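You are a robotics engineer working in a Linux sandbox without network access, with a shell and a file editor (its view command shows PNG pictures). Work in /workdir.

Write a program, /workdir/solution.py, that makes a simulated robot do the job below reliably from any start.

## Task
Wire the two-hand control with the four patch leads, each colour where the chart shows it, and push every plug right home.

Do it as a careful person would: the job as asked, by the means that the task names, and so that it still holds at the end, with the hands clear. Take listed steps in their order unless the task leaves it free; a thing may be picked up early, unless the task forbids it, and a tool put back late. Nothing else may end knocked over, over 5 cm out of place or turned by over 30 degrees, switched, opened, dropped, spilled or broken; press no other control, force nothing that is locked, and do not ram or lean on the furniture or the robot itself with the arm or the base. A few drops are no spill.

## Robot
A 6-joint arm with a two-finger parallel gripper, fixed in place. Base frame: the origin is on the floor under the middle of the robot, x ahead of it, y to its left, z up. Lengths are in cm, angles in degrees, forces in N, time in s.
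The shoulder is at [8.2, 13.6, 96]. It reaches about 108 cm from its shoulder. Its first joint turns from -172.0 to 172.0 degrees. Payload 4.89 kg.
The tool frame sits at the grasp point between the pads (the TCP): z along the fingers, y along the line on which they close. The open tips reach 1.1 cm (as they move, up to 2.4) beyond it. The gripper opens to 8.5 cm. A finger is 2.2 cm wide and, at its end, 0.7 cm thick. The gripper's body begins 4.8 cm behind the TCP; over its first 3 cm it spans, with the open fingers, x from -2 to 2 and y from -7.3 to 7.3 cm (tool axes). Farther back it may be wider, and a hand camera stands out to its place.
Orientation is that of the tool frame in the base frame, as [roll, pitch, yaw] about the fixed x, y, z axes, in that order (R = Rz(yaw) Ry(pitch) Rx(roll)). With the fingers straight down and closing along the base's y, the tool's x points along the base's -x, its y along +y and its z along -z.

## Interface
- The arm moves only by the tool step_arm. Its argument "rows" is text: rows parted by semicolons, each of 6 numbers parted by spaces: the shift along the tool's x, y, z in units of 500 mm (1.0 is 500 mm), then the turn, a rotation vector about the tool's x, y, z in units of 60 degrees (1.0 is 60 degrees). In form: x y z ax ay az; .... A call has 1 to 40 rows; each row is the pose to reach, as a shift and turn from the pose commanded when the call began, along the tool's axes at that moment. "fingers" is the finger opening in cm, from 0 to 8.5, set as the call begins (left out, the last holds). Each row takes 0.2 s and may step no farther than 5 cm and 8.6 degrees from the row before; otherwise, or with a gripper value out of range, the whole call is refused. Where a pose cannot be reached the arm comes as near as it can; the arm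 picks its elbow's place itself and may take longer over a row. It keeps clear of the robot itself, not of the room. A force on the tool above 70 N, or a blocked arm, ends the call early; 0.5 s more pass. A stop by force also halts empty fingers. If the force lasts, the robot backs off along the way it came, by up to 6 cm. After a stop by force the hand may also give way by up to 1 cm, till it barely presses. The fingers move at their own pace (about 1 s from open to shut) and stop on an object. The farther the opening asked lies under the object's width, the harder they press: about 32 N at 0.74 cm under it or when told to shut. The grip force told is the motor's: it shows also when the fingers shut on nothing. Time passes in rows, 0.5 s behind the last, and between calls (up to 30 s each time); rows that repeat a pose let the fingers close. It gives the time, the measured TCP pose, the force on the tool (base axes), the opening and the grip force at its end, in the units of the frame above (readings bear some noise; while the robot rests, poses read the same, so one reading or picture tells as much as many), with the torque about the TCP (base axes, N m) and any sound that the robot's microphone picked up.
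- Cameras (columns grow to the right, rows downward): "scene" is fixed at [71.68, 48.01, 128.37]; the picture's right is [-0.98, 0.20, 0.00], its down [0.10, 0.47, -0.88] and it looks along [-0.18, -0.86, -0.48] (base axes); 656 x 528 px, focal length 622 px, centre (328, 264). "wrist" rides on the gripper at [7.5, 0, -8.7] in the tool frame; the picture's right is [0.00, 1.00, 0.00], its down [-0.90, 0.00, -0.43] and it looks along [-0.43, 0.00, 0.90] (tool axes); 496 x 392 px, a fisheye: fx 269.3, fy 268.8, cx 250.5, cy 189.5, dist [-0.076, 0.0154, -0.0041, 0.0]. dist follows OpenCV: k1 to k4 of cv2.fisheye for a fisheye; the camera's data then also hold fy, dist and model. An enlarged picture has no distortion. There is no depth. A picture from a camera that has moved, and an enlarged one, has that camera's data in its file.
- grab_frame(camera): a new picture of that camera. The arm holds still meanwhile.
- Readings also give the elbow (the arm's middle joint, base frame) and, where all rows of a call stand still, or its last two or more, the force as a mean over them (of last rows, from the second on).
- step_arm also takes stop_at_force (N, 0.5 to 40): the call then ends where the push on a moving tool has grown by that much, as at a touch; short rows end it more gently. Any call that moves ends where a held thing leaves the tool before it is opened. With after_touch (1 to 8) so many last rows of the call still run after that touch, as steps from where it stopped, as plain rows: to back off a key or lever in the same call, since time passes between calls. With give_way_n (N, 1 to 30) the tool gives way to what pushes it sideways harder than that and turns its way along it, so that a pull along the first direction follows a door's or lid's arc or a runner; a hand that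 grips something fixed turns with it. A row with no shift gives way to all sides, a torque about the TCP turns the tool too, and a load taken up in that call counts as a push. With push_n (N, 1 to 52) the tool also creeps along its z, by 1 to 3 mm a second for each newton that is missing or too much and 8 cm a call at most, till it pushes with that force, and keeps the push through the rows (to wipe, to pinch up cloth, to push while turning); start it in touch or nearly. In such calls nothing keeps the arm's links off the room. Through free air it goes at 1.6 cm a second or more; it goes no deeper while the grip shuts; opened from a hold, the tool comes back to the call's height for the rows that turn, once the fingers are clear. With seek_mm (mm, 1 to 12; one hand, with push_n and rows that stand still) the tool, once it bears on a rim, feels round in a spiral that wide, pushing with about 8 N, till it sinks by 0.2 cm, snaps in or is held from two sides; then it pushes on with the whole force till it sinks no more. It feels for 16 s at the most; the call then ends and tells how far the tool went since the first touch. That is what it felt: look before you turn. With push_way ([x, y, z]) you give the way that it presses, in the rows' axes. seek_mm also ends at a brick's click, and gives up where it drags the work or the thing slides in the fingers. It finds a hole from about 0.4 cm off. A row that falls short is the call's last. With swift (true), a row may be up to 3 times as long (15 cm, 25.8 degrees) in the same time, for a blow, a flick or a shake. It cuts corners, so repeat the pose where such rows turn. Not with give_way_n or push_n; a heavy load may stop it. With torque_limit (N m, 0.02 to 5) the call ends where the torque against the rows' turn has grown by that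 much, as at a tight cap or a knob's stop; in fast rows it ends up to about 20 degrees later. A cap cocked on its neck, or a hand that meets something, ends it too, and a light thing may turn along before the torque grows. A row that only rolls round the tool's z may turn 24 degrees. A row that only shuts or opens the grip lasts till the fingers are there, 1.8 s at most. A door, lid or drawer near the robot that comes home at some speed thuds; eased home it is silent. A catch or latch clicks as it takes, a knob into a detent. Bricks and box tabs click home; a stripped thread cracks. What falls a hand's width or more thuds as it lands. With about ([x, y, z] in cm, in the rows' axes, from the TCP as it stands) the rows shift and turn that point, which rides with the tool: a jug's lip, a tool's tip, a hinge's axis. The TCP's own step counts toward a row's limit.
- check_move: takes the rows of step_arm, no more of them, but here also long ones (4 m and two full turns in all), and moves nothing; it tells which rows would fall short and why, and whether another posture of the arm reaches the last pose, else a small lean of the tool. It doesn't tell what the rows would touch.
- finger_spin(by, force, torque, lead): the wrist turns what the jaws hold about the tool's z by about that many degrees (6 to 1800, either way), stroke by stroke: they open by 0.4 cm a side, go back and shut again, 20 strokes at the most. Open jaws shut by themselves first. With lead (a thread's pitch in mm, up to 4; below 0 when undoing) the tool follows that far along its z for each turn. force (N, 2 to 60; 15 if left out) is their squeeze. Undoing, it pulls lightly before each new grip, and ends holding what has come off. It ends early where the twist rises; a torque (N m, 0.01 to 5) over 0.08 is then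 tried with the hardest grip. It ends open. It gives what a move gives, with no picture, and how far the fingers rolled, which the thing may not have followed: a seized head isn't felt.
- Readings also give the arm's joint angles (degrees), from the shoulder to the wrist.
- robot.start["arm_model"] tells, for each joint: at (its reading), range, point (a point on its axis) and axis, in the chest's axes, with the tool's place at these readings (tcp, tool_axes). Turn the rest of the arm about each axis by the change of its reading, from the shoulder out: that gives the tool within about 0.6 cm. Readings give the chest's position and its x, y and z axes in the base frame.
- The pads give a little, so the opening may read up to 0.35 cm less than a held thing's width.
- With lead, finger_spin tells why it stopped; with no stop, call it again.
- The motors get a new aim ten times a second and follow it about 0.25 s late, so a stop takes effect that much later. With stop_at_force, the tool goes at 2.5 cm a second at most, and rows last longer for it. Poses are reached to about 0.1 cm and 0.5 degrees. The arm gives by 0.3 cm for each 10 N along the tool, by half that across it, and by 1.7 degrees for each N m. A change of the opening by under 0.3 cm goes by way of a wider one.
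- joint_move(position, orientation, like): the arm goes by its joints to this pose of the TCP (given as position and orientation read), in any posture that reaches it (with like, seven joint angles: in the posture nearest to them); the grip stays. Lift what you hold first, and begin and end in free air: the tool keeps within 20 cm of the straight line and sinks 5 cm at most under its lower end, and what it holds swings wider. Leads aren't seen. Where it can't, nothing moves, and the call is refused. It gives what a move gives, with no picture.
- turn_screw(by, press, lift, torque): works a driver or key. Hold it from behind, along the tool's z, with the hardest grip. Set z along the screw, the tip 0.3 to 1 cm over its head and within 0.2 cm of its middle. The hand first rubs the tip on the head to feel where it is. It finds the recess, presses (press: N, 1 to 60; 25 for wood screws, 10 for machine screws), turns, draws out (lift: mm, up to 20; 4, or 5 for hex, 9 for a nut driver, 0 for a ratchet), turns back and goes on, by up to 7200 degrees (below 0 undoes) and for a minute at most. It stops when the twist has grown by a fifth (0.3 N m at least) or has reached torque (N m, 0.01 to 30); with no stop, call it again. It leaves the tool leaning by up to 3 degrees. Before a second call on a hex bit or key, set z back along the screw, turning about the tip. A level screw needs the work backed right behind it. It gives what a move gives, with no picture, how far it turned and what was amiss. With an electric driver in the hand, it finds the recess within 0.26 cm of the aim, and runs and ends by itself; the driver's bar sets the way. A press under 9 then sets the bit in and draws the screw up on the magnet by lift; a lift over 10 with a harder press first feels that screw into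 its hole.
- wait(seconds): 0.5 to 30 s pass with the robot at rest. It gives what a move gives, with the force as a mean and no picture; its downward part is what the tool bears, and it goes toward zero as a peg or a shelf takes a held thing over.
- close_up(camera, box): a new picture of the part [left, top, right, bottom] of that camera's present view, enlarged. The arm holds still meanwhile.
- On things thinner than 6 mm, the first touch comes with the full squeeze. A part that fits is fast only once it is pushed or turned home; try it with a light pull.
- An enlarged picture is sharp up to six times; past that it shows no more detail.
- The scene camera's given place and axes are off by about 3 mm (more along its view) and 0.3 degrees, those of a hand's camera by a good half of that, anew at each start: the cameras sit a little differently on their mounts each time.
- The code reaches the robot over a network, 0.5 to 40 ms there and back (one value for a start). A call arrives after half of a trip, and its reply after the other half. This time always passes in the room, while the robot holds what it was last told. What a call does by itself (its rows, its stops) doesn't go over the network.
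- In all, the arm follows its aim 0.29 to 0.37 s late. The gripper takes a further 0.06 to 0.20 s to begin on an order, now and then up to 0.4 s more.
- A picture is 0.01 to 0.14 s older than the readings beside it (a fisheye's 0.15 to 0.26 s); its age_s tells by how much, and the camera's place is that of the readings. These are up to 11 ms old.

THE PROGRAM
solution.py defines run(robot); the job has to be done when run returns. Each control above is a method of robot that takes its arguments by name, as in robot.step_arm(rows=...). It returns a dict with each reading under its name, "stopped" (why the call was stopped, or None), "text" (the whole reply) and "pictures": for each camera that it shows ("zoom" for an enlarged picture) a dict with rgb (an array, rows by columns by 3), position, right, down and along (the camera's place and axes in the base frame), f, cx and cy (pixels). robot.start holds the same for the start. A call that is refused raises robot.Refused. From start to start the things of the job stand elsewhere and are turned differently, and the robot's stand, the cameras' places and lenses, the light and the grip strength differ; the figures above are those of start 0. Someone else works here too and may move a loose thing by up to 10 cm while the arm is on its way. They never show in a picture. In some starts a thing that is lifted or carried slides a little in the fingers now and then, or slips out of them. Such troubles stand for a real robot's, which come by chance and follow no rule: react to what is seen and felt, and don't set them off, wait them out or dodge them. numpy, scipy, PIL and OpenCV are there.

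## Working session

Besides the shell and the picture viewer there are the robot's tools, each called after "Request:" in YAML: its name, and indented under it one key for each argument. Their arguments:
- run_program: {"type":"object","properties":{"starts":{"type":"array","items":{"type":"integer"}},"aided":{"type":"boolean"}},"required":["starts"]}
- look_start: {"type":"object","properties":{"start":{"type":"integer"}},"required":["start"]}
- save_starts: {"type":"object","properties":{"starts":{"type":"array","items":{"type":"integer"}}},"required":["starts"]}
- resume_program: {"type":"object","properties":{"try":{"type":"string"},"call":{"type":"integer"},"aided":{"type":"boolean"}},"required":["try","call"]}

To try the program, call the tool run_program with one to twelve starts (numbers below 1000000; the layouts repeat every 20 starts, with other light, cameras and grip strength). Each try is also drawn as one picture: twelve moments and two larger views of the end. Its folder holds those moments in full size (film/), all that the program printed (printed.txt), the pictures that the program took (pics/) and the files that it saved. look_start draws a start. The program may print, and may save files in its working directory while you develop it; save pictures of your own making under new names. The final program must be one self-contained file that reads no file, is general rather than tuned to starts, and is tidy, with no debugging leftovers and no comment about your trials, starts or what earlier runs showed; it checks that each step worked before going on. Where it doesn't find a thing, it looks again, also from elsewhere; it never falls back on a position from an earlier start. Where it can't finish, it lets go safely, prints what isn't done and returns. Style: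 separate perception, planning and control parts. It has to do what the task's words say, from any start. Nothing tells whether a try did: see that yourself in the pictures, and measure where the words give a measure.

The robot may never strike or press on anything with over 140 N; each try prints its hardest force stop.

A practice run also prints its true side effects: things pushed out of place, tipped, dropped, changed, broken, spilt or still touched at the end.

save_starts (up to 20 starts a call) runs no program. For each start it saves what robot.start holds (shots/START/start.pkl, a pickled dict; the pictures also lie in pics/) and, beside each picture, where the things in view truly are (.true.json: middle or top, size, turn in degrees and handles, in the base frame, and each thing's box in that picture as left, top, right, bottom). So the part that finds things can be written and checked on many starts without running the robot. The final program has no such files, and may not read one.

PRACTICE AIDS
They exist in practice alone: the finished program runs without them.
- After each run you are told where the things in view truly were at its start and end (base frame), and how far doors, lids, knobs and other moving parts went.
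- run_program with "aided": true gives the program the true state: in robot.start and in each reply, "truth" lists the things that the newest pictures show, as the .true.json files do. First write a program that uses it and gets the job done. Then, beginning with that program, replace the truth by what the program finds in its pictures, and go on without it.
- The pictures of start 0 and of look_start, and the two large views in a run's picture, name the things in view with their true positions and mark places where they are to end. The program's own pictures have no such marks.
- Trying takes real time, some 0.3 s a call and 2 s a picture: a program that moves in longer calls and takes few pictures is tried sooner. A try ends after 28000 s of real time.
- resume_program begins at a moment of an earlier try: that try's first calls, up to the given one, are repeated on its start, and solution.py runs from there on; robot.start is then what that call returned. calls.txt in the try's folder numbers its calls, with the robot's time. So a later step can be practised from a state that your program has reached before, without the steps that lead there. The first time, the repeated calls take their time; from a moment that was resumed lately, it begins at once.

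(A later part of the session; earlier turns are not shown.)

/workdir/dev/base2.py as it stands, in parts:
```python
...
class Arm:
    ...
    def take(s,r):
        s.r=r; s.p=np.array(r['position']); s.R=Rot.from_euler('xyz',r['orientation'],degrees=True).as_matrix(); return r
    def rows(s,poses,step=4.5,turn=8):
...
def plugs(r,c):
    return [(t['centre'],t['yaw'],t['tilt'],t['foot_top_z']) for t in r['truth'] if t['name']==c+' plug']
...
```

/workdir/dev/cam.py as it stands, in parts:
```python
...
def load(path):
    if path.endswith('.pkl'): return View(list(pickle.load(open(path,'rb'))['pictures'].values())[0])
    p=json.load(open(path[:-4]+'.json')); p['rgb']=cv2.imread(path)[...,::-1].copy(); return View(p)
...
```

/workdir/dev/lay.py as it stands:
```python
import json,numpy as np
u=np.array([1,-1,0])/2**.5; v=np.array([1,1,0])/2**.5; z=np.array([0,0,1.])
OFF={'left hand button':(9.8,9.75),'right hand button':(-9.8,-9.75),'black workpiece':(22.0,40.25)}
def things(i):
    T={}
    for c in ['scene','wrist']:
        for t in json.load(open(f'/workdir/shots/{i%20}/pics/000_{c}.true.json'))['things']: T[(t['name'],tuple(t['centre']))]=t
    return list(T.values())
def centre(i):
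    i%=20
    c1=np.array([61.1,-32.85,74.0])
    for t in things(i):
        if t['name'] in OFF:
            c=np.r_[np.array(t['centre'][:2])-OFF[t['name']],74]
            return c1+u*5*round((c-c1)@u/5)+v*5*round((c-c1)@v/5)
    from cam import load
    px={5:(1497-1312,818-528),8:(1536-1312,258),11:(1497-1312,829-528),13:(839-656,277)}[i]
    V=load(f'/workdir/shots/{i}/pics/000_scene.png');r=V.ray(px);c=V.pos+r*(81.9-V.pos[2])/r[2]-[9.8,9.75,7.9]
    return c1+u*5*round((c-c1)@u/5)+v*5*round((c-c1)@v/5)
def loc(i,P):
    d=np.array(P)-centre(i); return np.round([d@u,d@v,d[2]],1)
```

View /workdir/v/a.png

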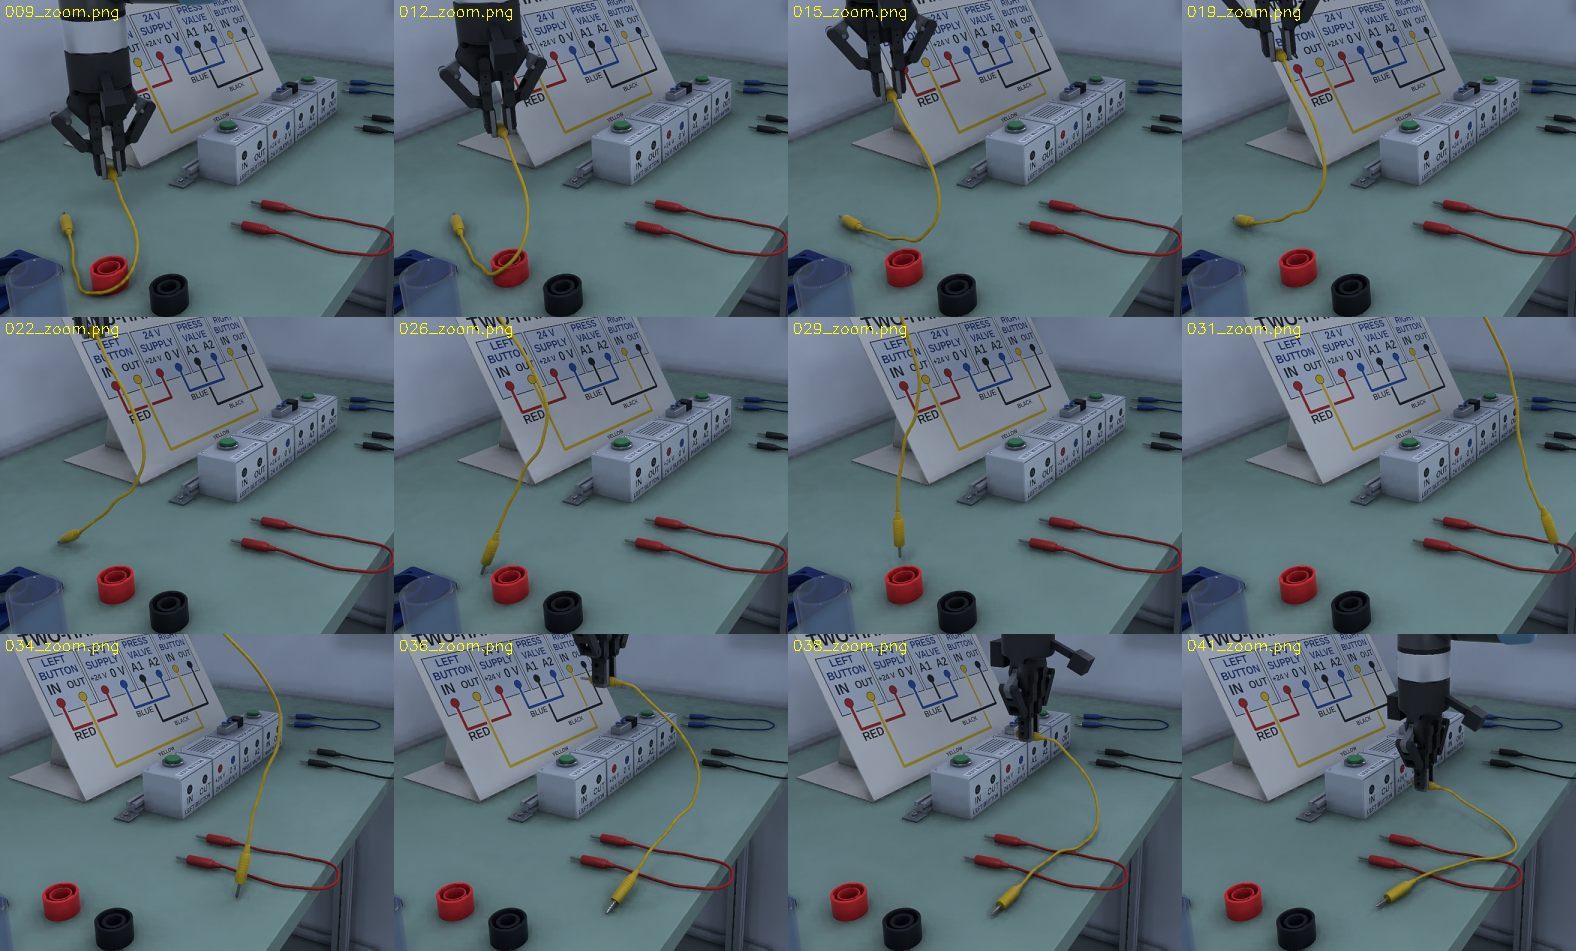

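```bash
cd /workdir; mkdir -p src; cat > src/1_head.py <<'E'
"""Wire the two-hand control with its four patch leads, as the chart shows.

Lengths are in cm, angles in degrees and forces in N.  Once the control panel is
found, everything is in the panel frame: the origin lies on the bench under the
middle of the socket face, x points into that face, y to the left and z up.
"""
import itertools
from dataclasses import dataclass

import cv2
import numpy as np
from scipy import ndimage
from scipy.optimize import least_squares
from scipy.spatial.transform import Rotation

X, Y, Z = np.eye(3)
COLOURS = ("red", "yellow", "blue", "black")

# The panel.  Sockets are numbered from left to right, as on the chart.
SOCKETS = np.array([[0.0, y, 4.2] for y in (16.0, 11.6, 6.8, 2.4, -2.4, -6.8, -11.6, -16.0)])
SOCKET_RADIUS = 0.73
BUTTON_SPAN, BUTTON_RADIUS = 27.6, 1.1
BUTTONS_MIDDLE = np.array([4.5, 0.0, 7.8])

# Fixed parts of the workplace, each as the low and the high corner of a box.
PANEL = np.array([[0.0, -18.4, 0.0], [7.5, 18.4, 7.0]])
PANEL_FITTINGS = np.array([[2.5, -15.5, 7.0], [6.5, 15.5, 9.6]])
RAIL = np.array([[1.7, -22.5, 0.0], [5.8, 22.5, 2.2]])
SILL = np.array([[-150.0, -60.0, 22.5], [0.0, -45.0, 26.5]])
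WALL = np.array([[-150.0, -90.0, -80.0], [60.0, -53.0, 150.0]])
BENCH_EDGE = -23.0

# The chart: a board that leans back, with a row of eight coloured dots.
CHART_DOT_HEIGHT, CHART_DOT_RADIUS = 14.5, 0.8
CHART_WIDTH, CHART_LENGTH, CHART_LEAN = 42.0, 29.7, 28.0
CHART_BEHIND = 23.0

# A plug, measured along its axis from the front of its body.
PLUG_RADIUS, PIN_LENGTH = 0.65, 1.8
PLUG_PROFILE = (((-3.15, 0.65), (-0.1, 0.65), 14),     # body: (place, radius) twice, samples
                ((-3.55, 0.52), (-3.25, 0.63), 5),     # shoulder
                ((-4.5, 0.28), (-3.8, 0.385), 7))      # boot
GRIP_PLACE = -2.0

# The hand, in the tool frame.
FINGER_REACH, FINGER_HALF_WIDTH, FINGER_THICKNESS = 2.38, 1.1, 0.7
OPENING = 2.6


# ======================================================================================
# Geometry
# ======================================================================================

def unit(vector):
    vector = np.asarray(vector, float)
    return vector / np.maximum(np.linalg.norm(vector, axis=-1, keepdims=True), 1e-12)


def turn(rotation_vector):
    """Matrix of a rotation vector given in degrees."""
    return Rotation.from_rotvec(np.asarray(rotation_vector, float), degrees=True).as_matrix()


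def bearing(vector):
    return float(np.degrees(np.arctan2(vector[1], vector[0])))


def hand_axes(heading=0.0, pitch=0.0, roll=0.0):
    """Tool axes with the fingers down and the camera on the side away from `heading`.

    A positive pitch points the fingers ahead, a positive roll points them to the left.
    """
    return turn(heading * Z) @ turn(roll * X) @ turn(-pitch * Y) @ np.diag([-1.0, 1.0, -1.0])


def box_distance(points, box):
    return np.linalg.norm(np.maximum(np.maximum(box[0] - points, points - box[1]), 0), axis=-1)


@dataclass
class Pose:
    place: np.ndarray
    axes: np.ndarray

    def __call__(self, points):
        return np.asarray(points, float) @ self.axes.T + self.place

    def __matmul__(self, other):
        return Pose(self(other.place), self.axes @ other.axes)

    def inverse(self):
        return Pose(-self.place @ self.axes, self.axes.T)

    def shifted(self, shift):
        return Pose(self.place + shift, self.axes)

    def turn_to(self, other):
        """Rotation vector, in this pose's axes, that leads to the other's axes."""
        return Rotation.from_matrix(self.axes.T @ other.axes).as_rotvec(degrees=True)

    def towards(self, other, share):
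        return Pose(self.place + share * (other.place - self.place),
                    self.axes @ turn(share * self.turn_to(other)))


IDENTITY = Pose(np.zeros(3), np.eye(3))


@dataclass
class Plug:
    colour: str
    front: np.ndarray       # where the pin leaves the body
    axis: np.ndarray        # the way the pin points

    def at(self, place):
        return self.front + np.multiply.outer(place, self.axis)

    @property
    def middle(self):
        return self.at(GRIP_PLACE)

    @property
    def tip(self):
        return self.at(PIN_LENGTH)

    def carried(self, pose):
        return Plug(self.colour, pose(self.front), pose.axes @ self.axis)

E
cat > src/2_perception.py <<'E'

# ======================================================================================
# Perception
# ======================================================================================

class View:
    """A picture with its camera model; `tool` is the hand's pose if the camera rides on it."""

    def __init__(self, picture, frame=IDENTITY, mount_error=IDENTITY, tool=None):
        left, _, right = np.linalg.svd(
            np.column_stack([picture["right"], picture["down"], picture["along"]]))
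        told = Pose(np.array(picture["position"], float), left @ right)
        self.pose = frame.inverse() @ told @ mount_error
        self.rgb = np.asarray(picture["rgb"], np.float32)
        self.focal = np.array([picture["f"], picture.get("fy", picture["f"])], float)
        self.centre = np.array([picture["cx"], picture["cy"]], float) - 0.5
        self.fisheye = np.array(picture["dist"], float) if picture.get("model") == "fisheye" else None
        self.tool = tool

    def _stretch(self, angle):
        return np.polyval(np.r_[self.fisheye[::-1], 1.0], angle ** 2)

    def project(self, points, pose=None):
        local = (pose or self.pose).inverse()(points)
        side, depth = local[..., :2], local[..., 2:]
        if self.fisheye is None:
            return side / np.maximum(depth, 1e-3) * self.focal + self.centre
        angle = np.arctan2(np.linalg.norm(side, axis=-1, keepdims=True), depth)
        angle = np.minimum(angle, 1.5)
        return unit(side) * angle * self._stretch(angle) * self.focal + self.centre

    def ray(self, pixels):
        side = (np.asarray(pixels, float) - self.centre) / self.focal
        radius = np.linalg.norm(side, axis=-1, keepdims=True)
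        angle = np.arctan(radius)
        if self.fisheye is not None:
            for _ in range(15):
                angle = np.minimum(radius / self._stretch(angle), 1.5)
        return np.concatenate([unit(side) * np.sin(angle), np.cos(angle)], -1) @ self.pose.axes.T

    def at_height(self, points, height):
        """Slide points along their lines of sight to the given height."""
        rays = points - self.pose.place
        return self.pose.place + rays * (height - self.pose.place[2]) / rays[..., 2:]

    def shows(self, points):
        """Which points lie within the picture and are not hidden by the hand."""
        pixels = self.project(points)
        shown = np.all((pixels > 1) & (pixels < np.array(self.rgb.shape[1::-1]) - 2), -1)
        if self.fisheye is not None:
            shown &= np.linalg.norm((pixels - self.centre) / self.focal, axis=-1) < 0.93
        if self.tool is not None:
            to_tool = self.tool.inverse()
            eye = to_tool(self.pose.place)
            rays = to_tool(points) - eye
            passing = eye + rays * (1.4 - eye[0]) / np.minimum(rays[..., :1], -1e-3)
            half_width = OPENING / 2 + np.interp(passing[..., 2], [-4.5, -1.0, 2.6], [7.5, 2.8, 1.6])
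            shown &= (passing[..., 2] > 2.6) | (np.abs(passing[..., 1]) > half_width)
        return shown

    def in_line_with(self, points, box):
        """Which points have a line of sight that meets the box, before or behind them."""
        rays = points - self.pose.place + 1e-9
        low, high = (box[0] - self.pose.place) / rays, (box[1] - self.pose.place) / rays
        return np.minimum(low, high).max(-1) < np.maximum(low, high).min(-1)


def sample(image, pixels):
    """Bilinear lookup at a two-dimensional array of (column, row) pairs."""
    return cv2.remap(image, pixels.astype(np.float32), None, cv2.INTER_LINEAR,
                     borderMode=cv2.BORDER_REPLICATE)


def ramp(value, low, high):
    return np.clip((value - low) / (high - low), 0, 1)


def ring_mean(image, inner, outer):
    """Mean over a ring (radii in pixels) round each pixel."""
    span = np.arange(-int(outer), int(outer) + 1)
    radius = np.hypot(*np.meshgrid(span, span))
    kernel = ((radius >= inner) & (radius <= outer)).astype(np.float32)
    return cv2.filter2D(image.astype(np.float32), -1, kernel / kernel.sum())


def plane_grid(origin, first, second, half_first, half_second, step):
    """Points of a rectangle in space; rows run along `first`, columns along `second`."""
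    rows = np.arange(-half_first, half_first + step / 2, step)
    columns = np.arange(-half_second, half_second + step / 2, step)
    return origin + rows[:, None, None] * first + columns[None, :, None] * second


def hues(rgb):
    """How strongly each pixel is red, yellow and blue, in grey levels."""
    red, green, blue = np.moveaxis(rgb, -1, 0)
    return {"red": red - np.maximum(green, blue) - np.maximum(green - blue, 0),
            "yellow": np.minimum(red, green) - blue,
            "blue": blue - np.maximum(red, green)}


def colour_maps(rgb, ground):
    """For each lead colour a map from 0 to 1; `ground` is the brightness of the backdrop."""
    bright = rgb.max(-1)
    maps = {name: ramp(hue / (bright + 12), 0.18, 0.32) for name, hue in hues(rgb).items()}
    maps["black"] = ramp(bright / (ground + 1), 0.62, 0.48) * (1 - np.max(list(maps.values()), 0))
    return maps


def find_edges(image, pixels, normals, reach):
    """Steepest fall of the image along each normal: its offset in pixels, and its size."""
    offsets = np.arange(-reach - 3, reach + 3.1, 0.5)
    profiles = sample(image, pixels[:, None] + offsets[None, :, None] * normals[:, None])
    fall = -ndimage.gaussian_filter1d(profiles, 2.0, axis=1, order=1, mode="nearest")
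    peaks = (fall[:, 1:-1] >= fall[:, :-2]) & (fall[:, 1:-1] > fall[:, 2:])
    merit = fall[:, 1:-1] * peaks * np.exp(-0.5 * (offsets[1:-1] / reach) ** 2)
    rows, best = np.arange(len(pixels)), merit.argmax(1) + 1
    before, top, after = fall[rows, best - 1], fall[rows, best], fall[rows, best + 1]
    fine = np.clip(0.5 * (after - before) / np.maximum(2 * top - before - after, 1e-9), -1, 1)
    return offsets[best] + 0.5 * fine, 8 * top * peaks[rows, best - 1]


# ---------------------------------------------------------------------------- the panel

def find_panel(view):
    """Rough panel frame from the two green buttons in a view in the base frame, or None."""
    red, green, blue = np.moveaxis(cv2.GaussianBlur(view.rgb, (0, 0), 0.8), -1, 0)
    mask = ((2 * green - red - blue) / (green + 15) > 0.48) & (green > 1.1 * np.maximum(red, blue))
    count, labels, stats, middles = cv2.connectedComponentsWithStats(mask.astype(np.uint8))
    blobs = []
    for label in range(1, count):
        if 12 <= stats[label, cv2.CC_STAT_AREA] <= 3000:
            ray = view.ray(middles[label])
            spread = view.ray(np.argwhere(labels == label)[:, ::-1]) - ray
            if ray[2] < -0.05:
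                blobs.append((ray / -ray[2], 2 * np.sqrt(np.linalg.eigvalsh(np.cov(spread.T))[-1])))
    best, best_misfit = None, 0.35
    for pair in itertools.combinations(blobs, 2):
        drop = BUTTON_SPAN / np.linalg.norm(pair[0][0] - pair[1][0])
        misfit = max(abs(np.log(drop * np.linalg.norm(ray) * size / BUTTON_RADIUS))
                     for ray, size in pair)
        first, second = (view.pose.place + drop * ray for ray, _ in pair)
        if misfit < best_misfit and 55 < first[2] < 105:
            best, best_misfit = (first, second), misfit
    if best is None:
        return None
    middle, inward = np.mean(best, 0), np.cross(best[0] - best[1], Z)
    axes = turn(bearing(inward * np.sign(inward @ middle)) * Z)
    return Pose(middle - axes @ BUTTONS_MIDDLE, axes)


def find_socket(view, guess, reach):
    """Middle of the socket disc within `reach` of the guess, on the face's plane, or None."""
    if not view.shows(guess):
        return None
    step = 0.05
    shade = -np.log(view.rgb.min(-1) + 25)
    grid = plane_grid(guess, Z, Y, reach + 1.2, reach + 1.2, step)
    flat = sample(shade, view.project(grid))
    merit = ring_mean(flat, 0.4 / step, 0.68 / step) - ring_mean(flat, 0.8 / step, 1.05 / step)
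    merit[np.linalg.norm(grid - guess, axis=-1) > reach] = -1
    middle = grid[np.unravel_index(merit.argmax(), merit.shape)]
    angles = np.linspace(0, 2 * np.pi, 40, endpoint=False)
    spokes = np.outer(np.cos(angles), Y) + np.outer(np.sin(angles), Z)
    design = np.column_stack([spokes[:, 1:], np.ones(len(angles))])
    for _ in range(2):
        rim = view.project(middle + SOCKET_RADIUS * spokes)
        outward = (view.project(middle + (SOCKET_RADIUS + 0.01) * spokes) - rim) / 0.01
        scale = np.linalg.norm(outward, axis=1)
        offsets, sizes = find_edges(shade, rim, unit(outward), 0.12 * scale.mean())
        fit = least_squares(lambda p: design @ p - offsets / scale, np.zeros(3),
                            loss="cauchy", f_scale=0.02)
        middle = middle + np.r_[0, fit.x[:2]]
    agreeing = (np.abs(fit.fun) < 0.04) & (sizes > 0.15)
    return middle if agreeing.mean() > 0.85 and abs(fit.x[2]) < 0.08 else None


def find_sockets(view, reach):
    """Sightings (view, socket number, pixel) of all the sockets that the view shows."""
    found = ((number, find_socket(view, socket, reach)) for number, socket in enumerate(SOCKETS))
    return [(view, number, view.project(middle)) for number, middle in found if middle is not None]


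def calibrate(sightings):
    """Corrections of the panel frame and of the camera's mount, and what misfit remains."""
    def corrections(p):
        return Pose(p[:3], turn(p[3] * Z)), Pose(p[4:7], turn(p[7:]))

    def misfits(p):
        panel, mount = corrections(p)
        return np.concatenate([
            (view.project(panel(SOCKETS[number]), view.pose @ mount) - pixel) / view.focal
            * np.linalg.norm(SOCKETS[number] - view.pose.place)
            for view, number, pixel in sightings])

    fit = least_squares(lambda p: np.r_[misfits(p) / 0.02, p[4:] / 0.2], np.zeros(10), loss="soft_l1")
    return (*corrections(fit.x), float(np.sqrt(np.mean(misfits(fit.x) ** 2))))


# ---------------------------------------------------------------------------- the chart

def read_chart(view):
    """The colours of the chart's eight dots from left to right and their places, or None."""
    step = 0.1
    grid = plane_grid(np.array([CHART_BEHIND, 0, CHART_DOT_HEIGHT]), turn(CHART_LEAN * Y) @ Z, Y,
                      18, 55, step)
    rgb = cv2.GaussianBlur(sample(view.rgb, view.project(grid)), (0, 0), 0.7)
    darkest = rgb.min(-1)
    paper = cv2.morphologyEx(darkest, cv2.MORPH_CLOSE, np.ones((35, 35), np.uint8))
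    ink = ramp(darkest / (paper + 1), 0.75, 0.5) * view.shows(grid)
    radius = CHART_DOT_RADIUS / step
    core = ring_mean(ink, 0, 0.75 * radius)
    merit = core + 0.5 * ring_mean(ink, 0, 1.2 * radius) - ring_mean(ink, 1.45 * radius, 1.9 * radius)
    peaks = (merit == ndimage.maximum_filter(merit, int(3 * radius))) & (core > 0.85) & (merit > 0.85)
    dots = sorted(map(tuple, np.argwhere(peaks)), key=lambda dot: -dot[1])
    tints = {name: ring_mean(hue / (rgb.max(-1) + 12), 0, 0.5 * radius)
             for name, hue in hues(rgb).items()}
    tints["black"] = np.full(core.shape, 0.2)
    places = np.array(dots, float)
    for first, last in itertools.combinations(range(len(dots)), 2):
        way = unit(places[last] - places[first])
        aside = np.abs((places - places[first]) @ [way[1], -way[0]])
        row = [dots[k] for k in range(first, last + 1) if aside[k] < 0.5 * radius]
        if len(row) != len(SOCKETS):
            continue
        gaps = np.diff(np.array(row) @ way)
        colours = [max(COLOURS, key=lambda name: tints[name][dot]) for dot in row]
        if gaps.max() < 1.6 * gaps.min() and sorted(colours) == sorted(2 * COLOURS):
            return colours, view.at_height(np.array([grid[dot] for dot in row]), CHART_DOT_HEIGHT)
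    return None


# ---------------------------------------------------------------------------- the plugs

def top_view(view, middle, half_size, seated):
    """Colour maps on a level grid round `middle`, without the panel and its seated plugs."""
    grid = plane_grid(middle, X, Y, half_size, half_size, 0.1)
    rgb = sample(cv2.GaussianBlur(view.rgb, (0, 0), 0.6), view.project(grid))
    usable = view.shows(grid)
    for box in [PANEL, PANEL_FITTINGS] + [SOCKETS[k] + [[-3.8, -0.7, -0.4], [0, 0.7, 0.4]]
                                          for k in seated]:
        usable &= ~view.in_line_with(grid, box)
    ground = cv2.morphologyEx(cv2.blur(rgb[..., 1], (3, 3)), cv2.MORPH_CLOSE, np.ones((55, 55), np.uint8))
    return grid, {name: (share * usable).astype(np.float32)
                  for name, share in colour_maps(rgb, ground).items()}


def spot_plugs(grid, share, colour):
    """Plug shapes in one colour map of a top view, as (merit, plug), the best first."""
    step = grid[1, 0, 0] - grid[0, 0, 0]
    seeds = np.argwhere((ring_mean(share, 0, 0.45 / step) > 0.6) & (ring_mean(share, 0, 1.8 / step) < 0.85))
    seeds = seeds[seeds.sum(1) % 2 == 0]
    seeds = seeds[::len(seeds) // 6000 + 1]
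    if not len(seeds):
        return []
    headings = np.radians(np.arange(0, 360, 5))

    def patch(alongs, asides):
        along, aside = (v.ravel() / step for v in np.meshgrid(np.subtract(alongs, GRIP_PLACE), asides))
        return np.array([sample(share, seeds[:, None, ::-1] + np.column_stack(
            [along * np.sin(h) + aside * np.cos(h), along * np.cos(h) - aside * np.sin(h)])).mean(1)
            for h in headings])

    body = patch(np.linspace(-3.2, -0.2, 9), [-0.42, 0, 0.42])
    boot = patch(np.linspace(-5.2, -3.7, 5), [-0.08, 0.08])
    flanks = patch(np.linspace(-3.0, 0.0, 6), [-1.05, 1.05])
    neck = patch([-5.0, -4.6, -4.2], [-0.6, 0.6])
    ahead = patch([0.6, 1.0, 1.4], [-0.4, 0, 0.4])
    merit = (body + 0.4 * boot - 0.7 * flanks - 0.4 * neck - 0.6 * ahead) / 1.4
    found = []
    while merit.max() > 0.62:
        heading, seed = np.unravel_index(merit.argmax(), merit.shape)
        axis = np.array([np.cos(headings[heading]), np.sin(headings[heading]), 0])
        found.append((float(merit.max()), Plug(colour, grid[tuple(seeds[seed])] - GRIP_PLACE * axis, axis)))
        apart = (seeds - seeds[seed]) * step
        merit[:, (np.abs(apart @ axis[:2]) < 3) & (np.abs(apart @ [-axis[1], axis[0]]) < 0.9)] = 0
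    return found


def plug_outline(plug, eye):
    """Points of the plug's outline as seen from `eye`, and the outline's direction there.

    Each direction runs so that the plug lies on the same hand of it.
    """
    offset = eye - plug.front
    ahead = offset @ plug.axis
    near = unit(offset - ahead * plug.axis)
    side = np.cross(plug.axis, near)
    points, directions = [], []
    for (start, start_radius), (end, end_radius), count in PLUG_PROFILE:
        slope = (end_radius - start_radius) / (end - start)
        cosine = np.clip((start_radius + slope * (ahead - start)) / (offset @ near), -0.95, 0.95)
        for sign in (1, -1):
            spoke = cosine * near + sign * np.sqrt(1 - cosine ** 2) * side
            points.append(plug.at(np.linspace(start, end, count))
                          + np.outer(np.linspace(start_radius, end_radius, count), spoke))
            directions.append(np.tile(sign * (plug.axis + slope * spoke), (count, 1)))
    angles = np.radians([-58, -50, -42, -34, -26, 26, 34, 42, 50, 58])[:, None]
    crown = near if ahead < 0 else -near
    points.append(plug.front + PLUG_RADIUS * (np.cos(angles) * crown + np.sin(angles) * side))
    directions.append(np.sin(angles) * crown - np.cos(angles) * side)
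    return np.concatenate(points), np.concatenate(directions)


def plug_contrast(view, colour):
    """An image that falls by about 1 from a plug of this colour to what is round it."""
    rgb = cv2.GaussianBlur(view.rgb, (0, 0), 1.0)
    if colour == "black":
        return -np.log(rgb.max(-1) + 20) * np.float32(1.6)
    return np.sqrt(np.maximum(hues(rgb)[colour], 0) + 12) / np.float32(4)


def fit_plug(views, guess, slack, reaches=(0.4, 0.2, 0.1, 0.06)):
    """Fit the plug's outline to the edges in the views.

    `slack(plug)` gives the misfits, in standard deviations, with what else is known of
    it.  Returns the plug and the share of its outline that lies on edges.
    """
    contrasts = [plug_contrast(view, guess.colour) for view in views]
    across = unit(np.cross(guess.axis, views[0].pose.place - guess.front))
    upward = np.cross(across, guess.axis)

    def posed(p):
        axis = unit(guess.axis + p[3] * across + p[4] * upward)
        return Plug(guess.colour, guess.middle + p[:3] - GRIP_PLACE * axis, axis)

    def edges_in(view, contrast, plug, reach):
        points, directions = plug_outline(plug, view.pose.place)
        pixels = view.project(points)
        normals = unit(view.project(points + 0.01 * directions) - pixels)[:, ::-1] * [-1, 1]
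        scale = view.focal[0] / (view.pose.inverse()(plug.middle)[2])
        offsets, sizes = find_edges(contrast, pixels, normals, np.clip(reach * scale, 1, 150))
        return view, pixels + offsets[:, None] * normals, normals / scale, ramp(sizes, 0.12, 0.4)

    def gaps(p, edges):
        plug = posed(p)
        return np.concatenate([
            np.sum((view.project(plug_outline(plug, view.pose.place)[0]) - found) * normals, 1) + p[5]
            for view, found, normals, _ in edges])

    state = np.zeros(6)
    for reach in reaches:
        edges = [edges_in(view, contrast, posed(state), reach) for view, contrast in zip(views, contrasts)]
        weights = np.concatenate([edge[3] for edge in edges])

        def misfits(p):
            gap = gaps(p, edges)
            softened = gap / np.sqrt(1 + (gap / (0.4 * reach)) ** 2)
            return np.r_[weights * softened / max(0.02, 0.15 * reach), slack(posed(p)), p[5] / 0.005]

        state = least_squares(misfits, state, method="lm", max_nfev=120).x
    return posed(state), float(np.mean((np.abs(gaps(state, edges)) < 0.05) & (weights > 0)))


def near_to(guess, place, angle):
    """Slack for `fit_plug`: near the guess; `place` may differ for x, y and z."""
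    return lambda plug: np.r_[(plug.middle - guess.middle) / place,
                              (plug.axis - guess.axis) / np.radians(angle)]


def cross_sightings(views, plugs):
    """The plug in space whose level images in two views are given."""
    eyes = [view.pose.place for view in views]
    normals = [unit(np.cross(plug.front - eye, plug.axis)) for plug, eye in zip(plugs, eyes)]
    axis = unit(np.cross(*normals))
    axis *= np.sign(axis @ plugs[0].axis)
    rays = [unit(plug.middle - eye) for plug, eye in zip(plugs, eyes)]
    lengths = np.linalg.lstsq(np.column_stack([rays[0], -rays[1]]), eyes[1] - eyes[0], rcond=None)[0]
    middle = np.mean([eye + length * ray for eye, length, ray in zip(eyes, lengths, rays)], 0)
    if axis @ plugs[0].axis < 0.6:
        axis = plugs[0].axis
    return Plug(plugs[0].colour, middle - GRIP_PLACE * axis, axis)


def measure_loose_plug(views, guess, seated):
    """Exact pose of the loose plug near the guess from two close views, or None."""
    sightings = []
    for view in views:
        grid, maps = top_view(view, guess.middle, 8, seated)
        sightings.append([plug for _, plug in spot_plugs(grid, maps[guess.colour], guess.colour)[:2]])
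    starts = [cross_sightings(views, pair) for pair in itertools.product(*sightings)
              if pair[0].axis @ pair[1].axis > 0.6]
    starts.sort(key=lambda plug: np.linalg.norm(plug.middle - guess.middle))
    best, best_share = None, 0.6
    for start in starts + sightings[0] + sightings[1] + [guess]:
        if best_share < 0.8 and -0.5 < start.middle[2] < 12:
            plug, share = fit_plug(views, start, near_to(start, 2.0, 30))
            in_socket = any(np.linalg.norm(plug.front - SOCKETS[k]) < 0.8 for k in seated)
            if share > best_share and plug.middle[2] > 0.3 and not in_socket:
                best, best_share = plug, share
    return best


class Clutter:
    """Tells which points may be taken up by something: those that no view shows as bare."""

    def __init__(self, views):
        self.views = views
        self.masks = [self._covered(view) for view in views]

    @staticmethod
    def _covered(view):
        rgb = cv2.GaussianBlur(view.rgb, (0, 0), 1.5)
        tint = (rgb + 8) / (rgb + 8).sum(-1, keepdims=True)
        greenish = (tint[..., 1] > 0.345) & (tint[..., 1] > tint[..., 0] + 0.02)
        bench = greenish if greenish.any() else ~greenish
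        ground = np.median(rgb[bench][:, 1])
        leads = np.max(list(colour_maps(rgb, 0.85 * ground).values()), 0) > 0.5
        foreign = np.linalg.norm(tint - np.median(tint[bench], 0), axis=-1) > 0.045
        return np.dstack([leads | foreign, leads]).astype(np.float32)

    def fills(self, points):
        filled, seen = np.ones(len(points), bool), np.zeros(len(points), bool)
        for view, mask in zip(self.views, self.masks):
            anything, leads = sample(mask, view.project(points)[None])[0].T > 0.5
            shown = view.shows(points)
            filled &= np.where(view.in_line_with(points, PANEL), leads, anything) | ~shown
            seen |= shown
        return filled & seen

E
cat > dev/t1.py <<'E'
import sys,pickle,time; sys.path.insert(0,'/workdir/dev')
exec(open('/workdir/src/1_head.py').read()+open('/workdir/src/2_perception.py').read())
import lay
def true_frame(i): return Pose(lay.centre(i)-4.5*lay.u,turn(-45*Z))
for i in range(20):
    s=pickle.load(open(f'/workdir/shots/{i}/start.pkl','rb')); T=true_frame(i); out=[]
    for c in('scene','wrist'):
        P=find_panel(View(s['pictures'][c]))
        out.append(None if P is None else (np.round(T.inverse()(P.place),1),round(bearing(P.axes[:,0])+45,1)))
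    r=read_chart(View(s['pictures']['scene'],T))
    print(i,out,r and (''.join(c[2] for c in r[0]),np.round(r[1].mean(0),1),round(np.linalg.norm(r[1][0]-r[1][7]),1)))
E
python3 dev/t1.py | sed 's/array//g; s/np.float64//g'
```

```text
0 [(([-0.7, -0.4,  0.3]), 0.1), None] ('dlduaula', ([30.1,  6.3, 14.5]), (34.9))
1 [(([-0.3,  0.9,  0.7]), 0.1), (([-0.1, -0.1, -0.2]), -0.1)] ('dlduaula', ([ 26.8, -11.5,  14.5]), (35.3))
2 [(([ 1.1, -0.2,  0.1]), 0.0), None] None
3 [None, None] ('dlduaula', ([29.2, -2.4, 14.5]), (35.1))
4 [(([0.2, 0.6, 0.2]), 0.3), None] ('dlduaula', ([31.3, 10.1, 14.5]), (34.7))
5 [(([ 0.5,  0.3, -0.2]), 0.5), (([ 0.2,  0. , -0.5]), -0.2)] ('dlduaula', ([26.6,  2. , 14.5]), (34.6))
6 [(([-0.3,  0.2, -0. ]), 0.1), None] ('dlduaula', ([23.6,  7.5, 14.5]), (34.9))
7 [(([-0.2,  0.1, -0.3]), 0.1), (([ 0.3, -0. , -0.8]), -0.2)] ('dlduaula', ([ 21.9, -10.8,  14.5]), (34.3))
8 [(([-0.9,  0.4,  0.8]), -0.0), None] ('dlduaula', ([23.6, 10.9, 14.5]), (35.0))
9 [(([0.7, 0.4, 0.2]), 0.4), (([ 0.3, -0.2, -0.6]), 0.2)] ('dlduaula', ([29.3,  6.5, 14.5]), (35.0))
10 [(([ 0.3,  0. , -0. ]), 0.1), None] ('dlduaula', ([25.8,  6.4, 14.5]), (35.0))
11 [(([0.5, 0.2, 0.1]), 0.4), (([-0. , -0.1,  0.2]), -0.6)] ('dlduaula', ([29. ,  1.9, 14.5]), (35.0))
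12 [(([ 0.1, -0.2,  0.5]), 0.1), (([ 0.1,  0.1, -0.6]), -0.3)] ('dlduaula', ([26.2,  9.2, 14.5]), (35.0))
13 [(([0.1, 0.3, 0.4]), 0.4), (([ 0.1, -0.2, -0.3]), -0.2)] ('dlduaula', ([ 26.4, -11.5,  14.5]), (35.0))
14 [(([-0.2, -0.5, -0.6]), -0.2), None] ('dlduaula', ([21.9, -0.5, 14.5]), (33.9))
15 [(([ 1.2, -1.8, -1. ]), -0.3), (([-0. ,  0.3, -0.1]), -0.3)] ('dlduaula', ([ 23.4, -11.1,  14.5]), (33.9))
16 [(([-0.5,  0.7,  0.4]), 0.3), None] ('dlduaula', ([21.6, -5.2, 14.5]), (35.3))
17 [(([-0.5,  0.4,  0.5]), 0.4), (([-0.4,  0.2, -0.3]), -0.9)] ('dlduaula', ([28.7, -6.2, 14.5]), (35.0))
18 [(([-0.4,  0.2,  0.1]), 0.2), None] ('dlduaula', ([ 20.8, -13.6,  14.5]), (34.6))
19 [(([-0. , -0.2, -0.3]), -0.1), None] ('dlduaula', ([19.4,  4.1, 14.5]), (34.4))
```

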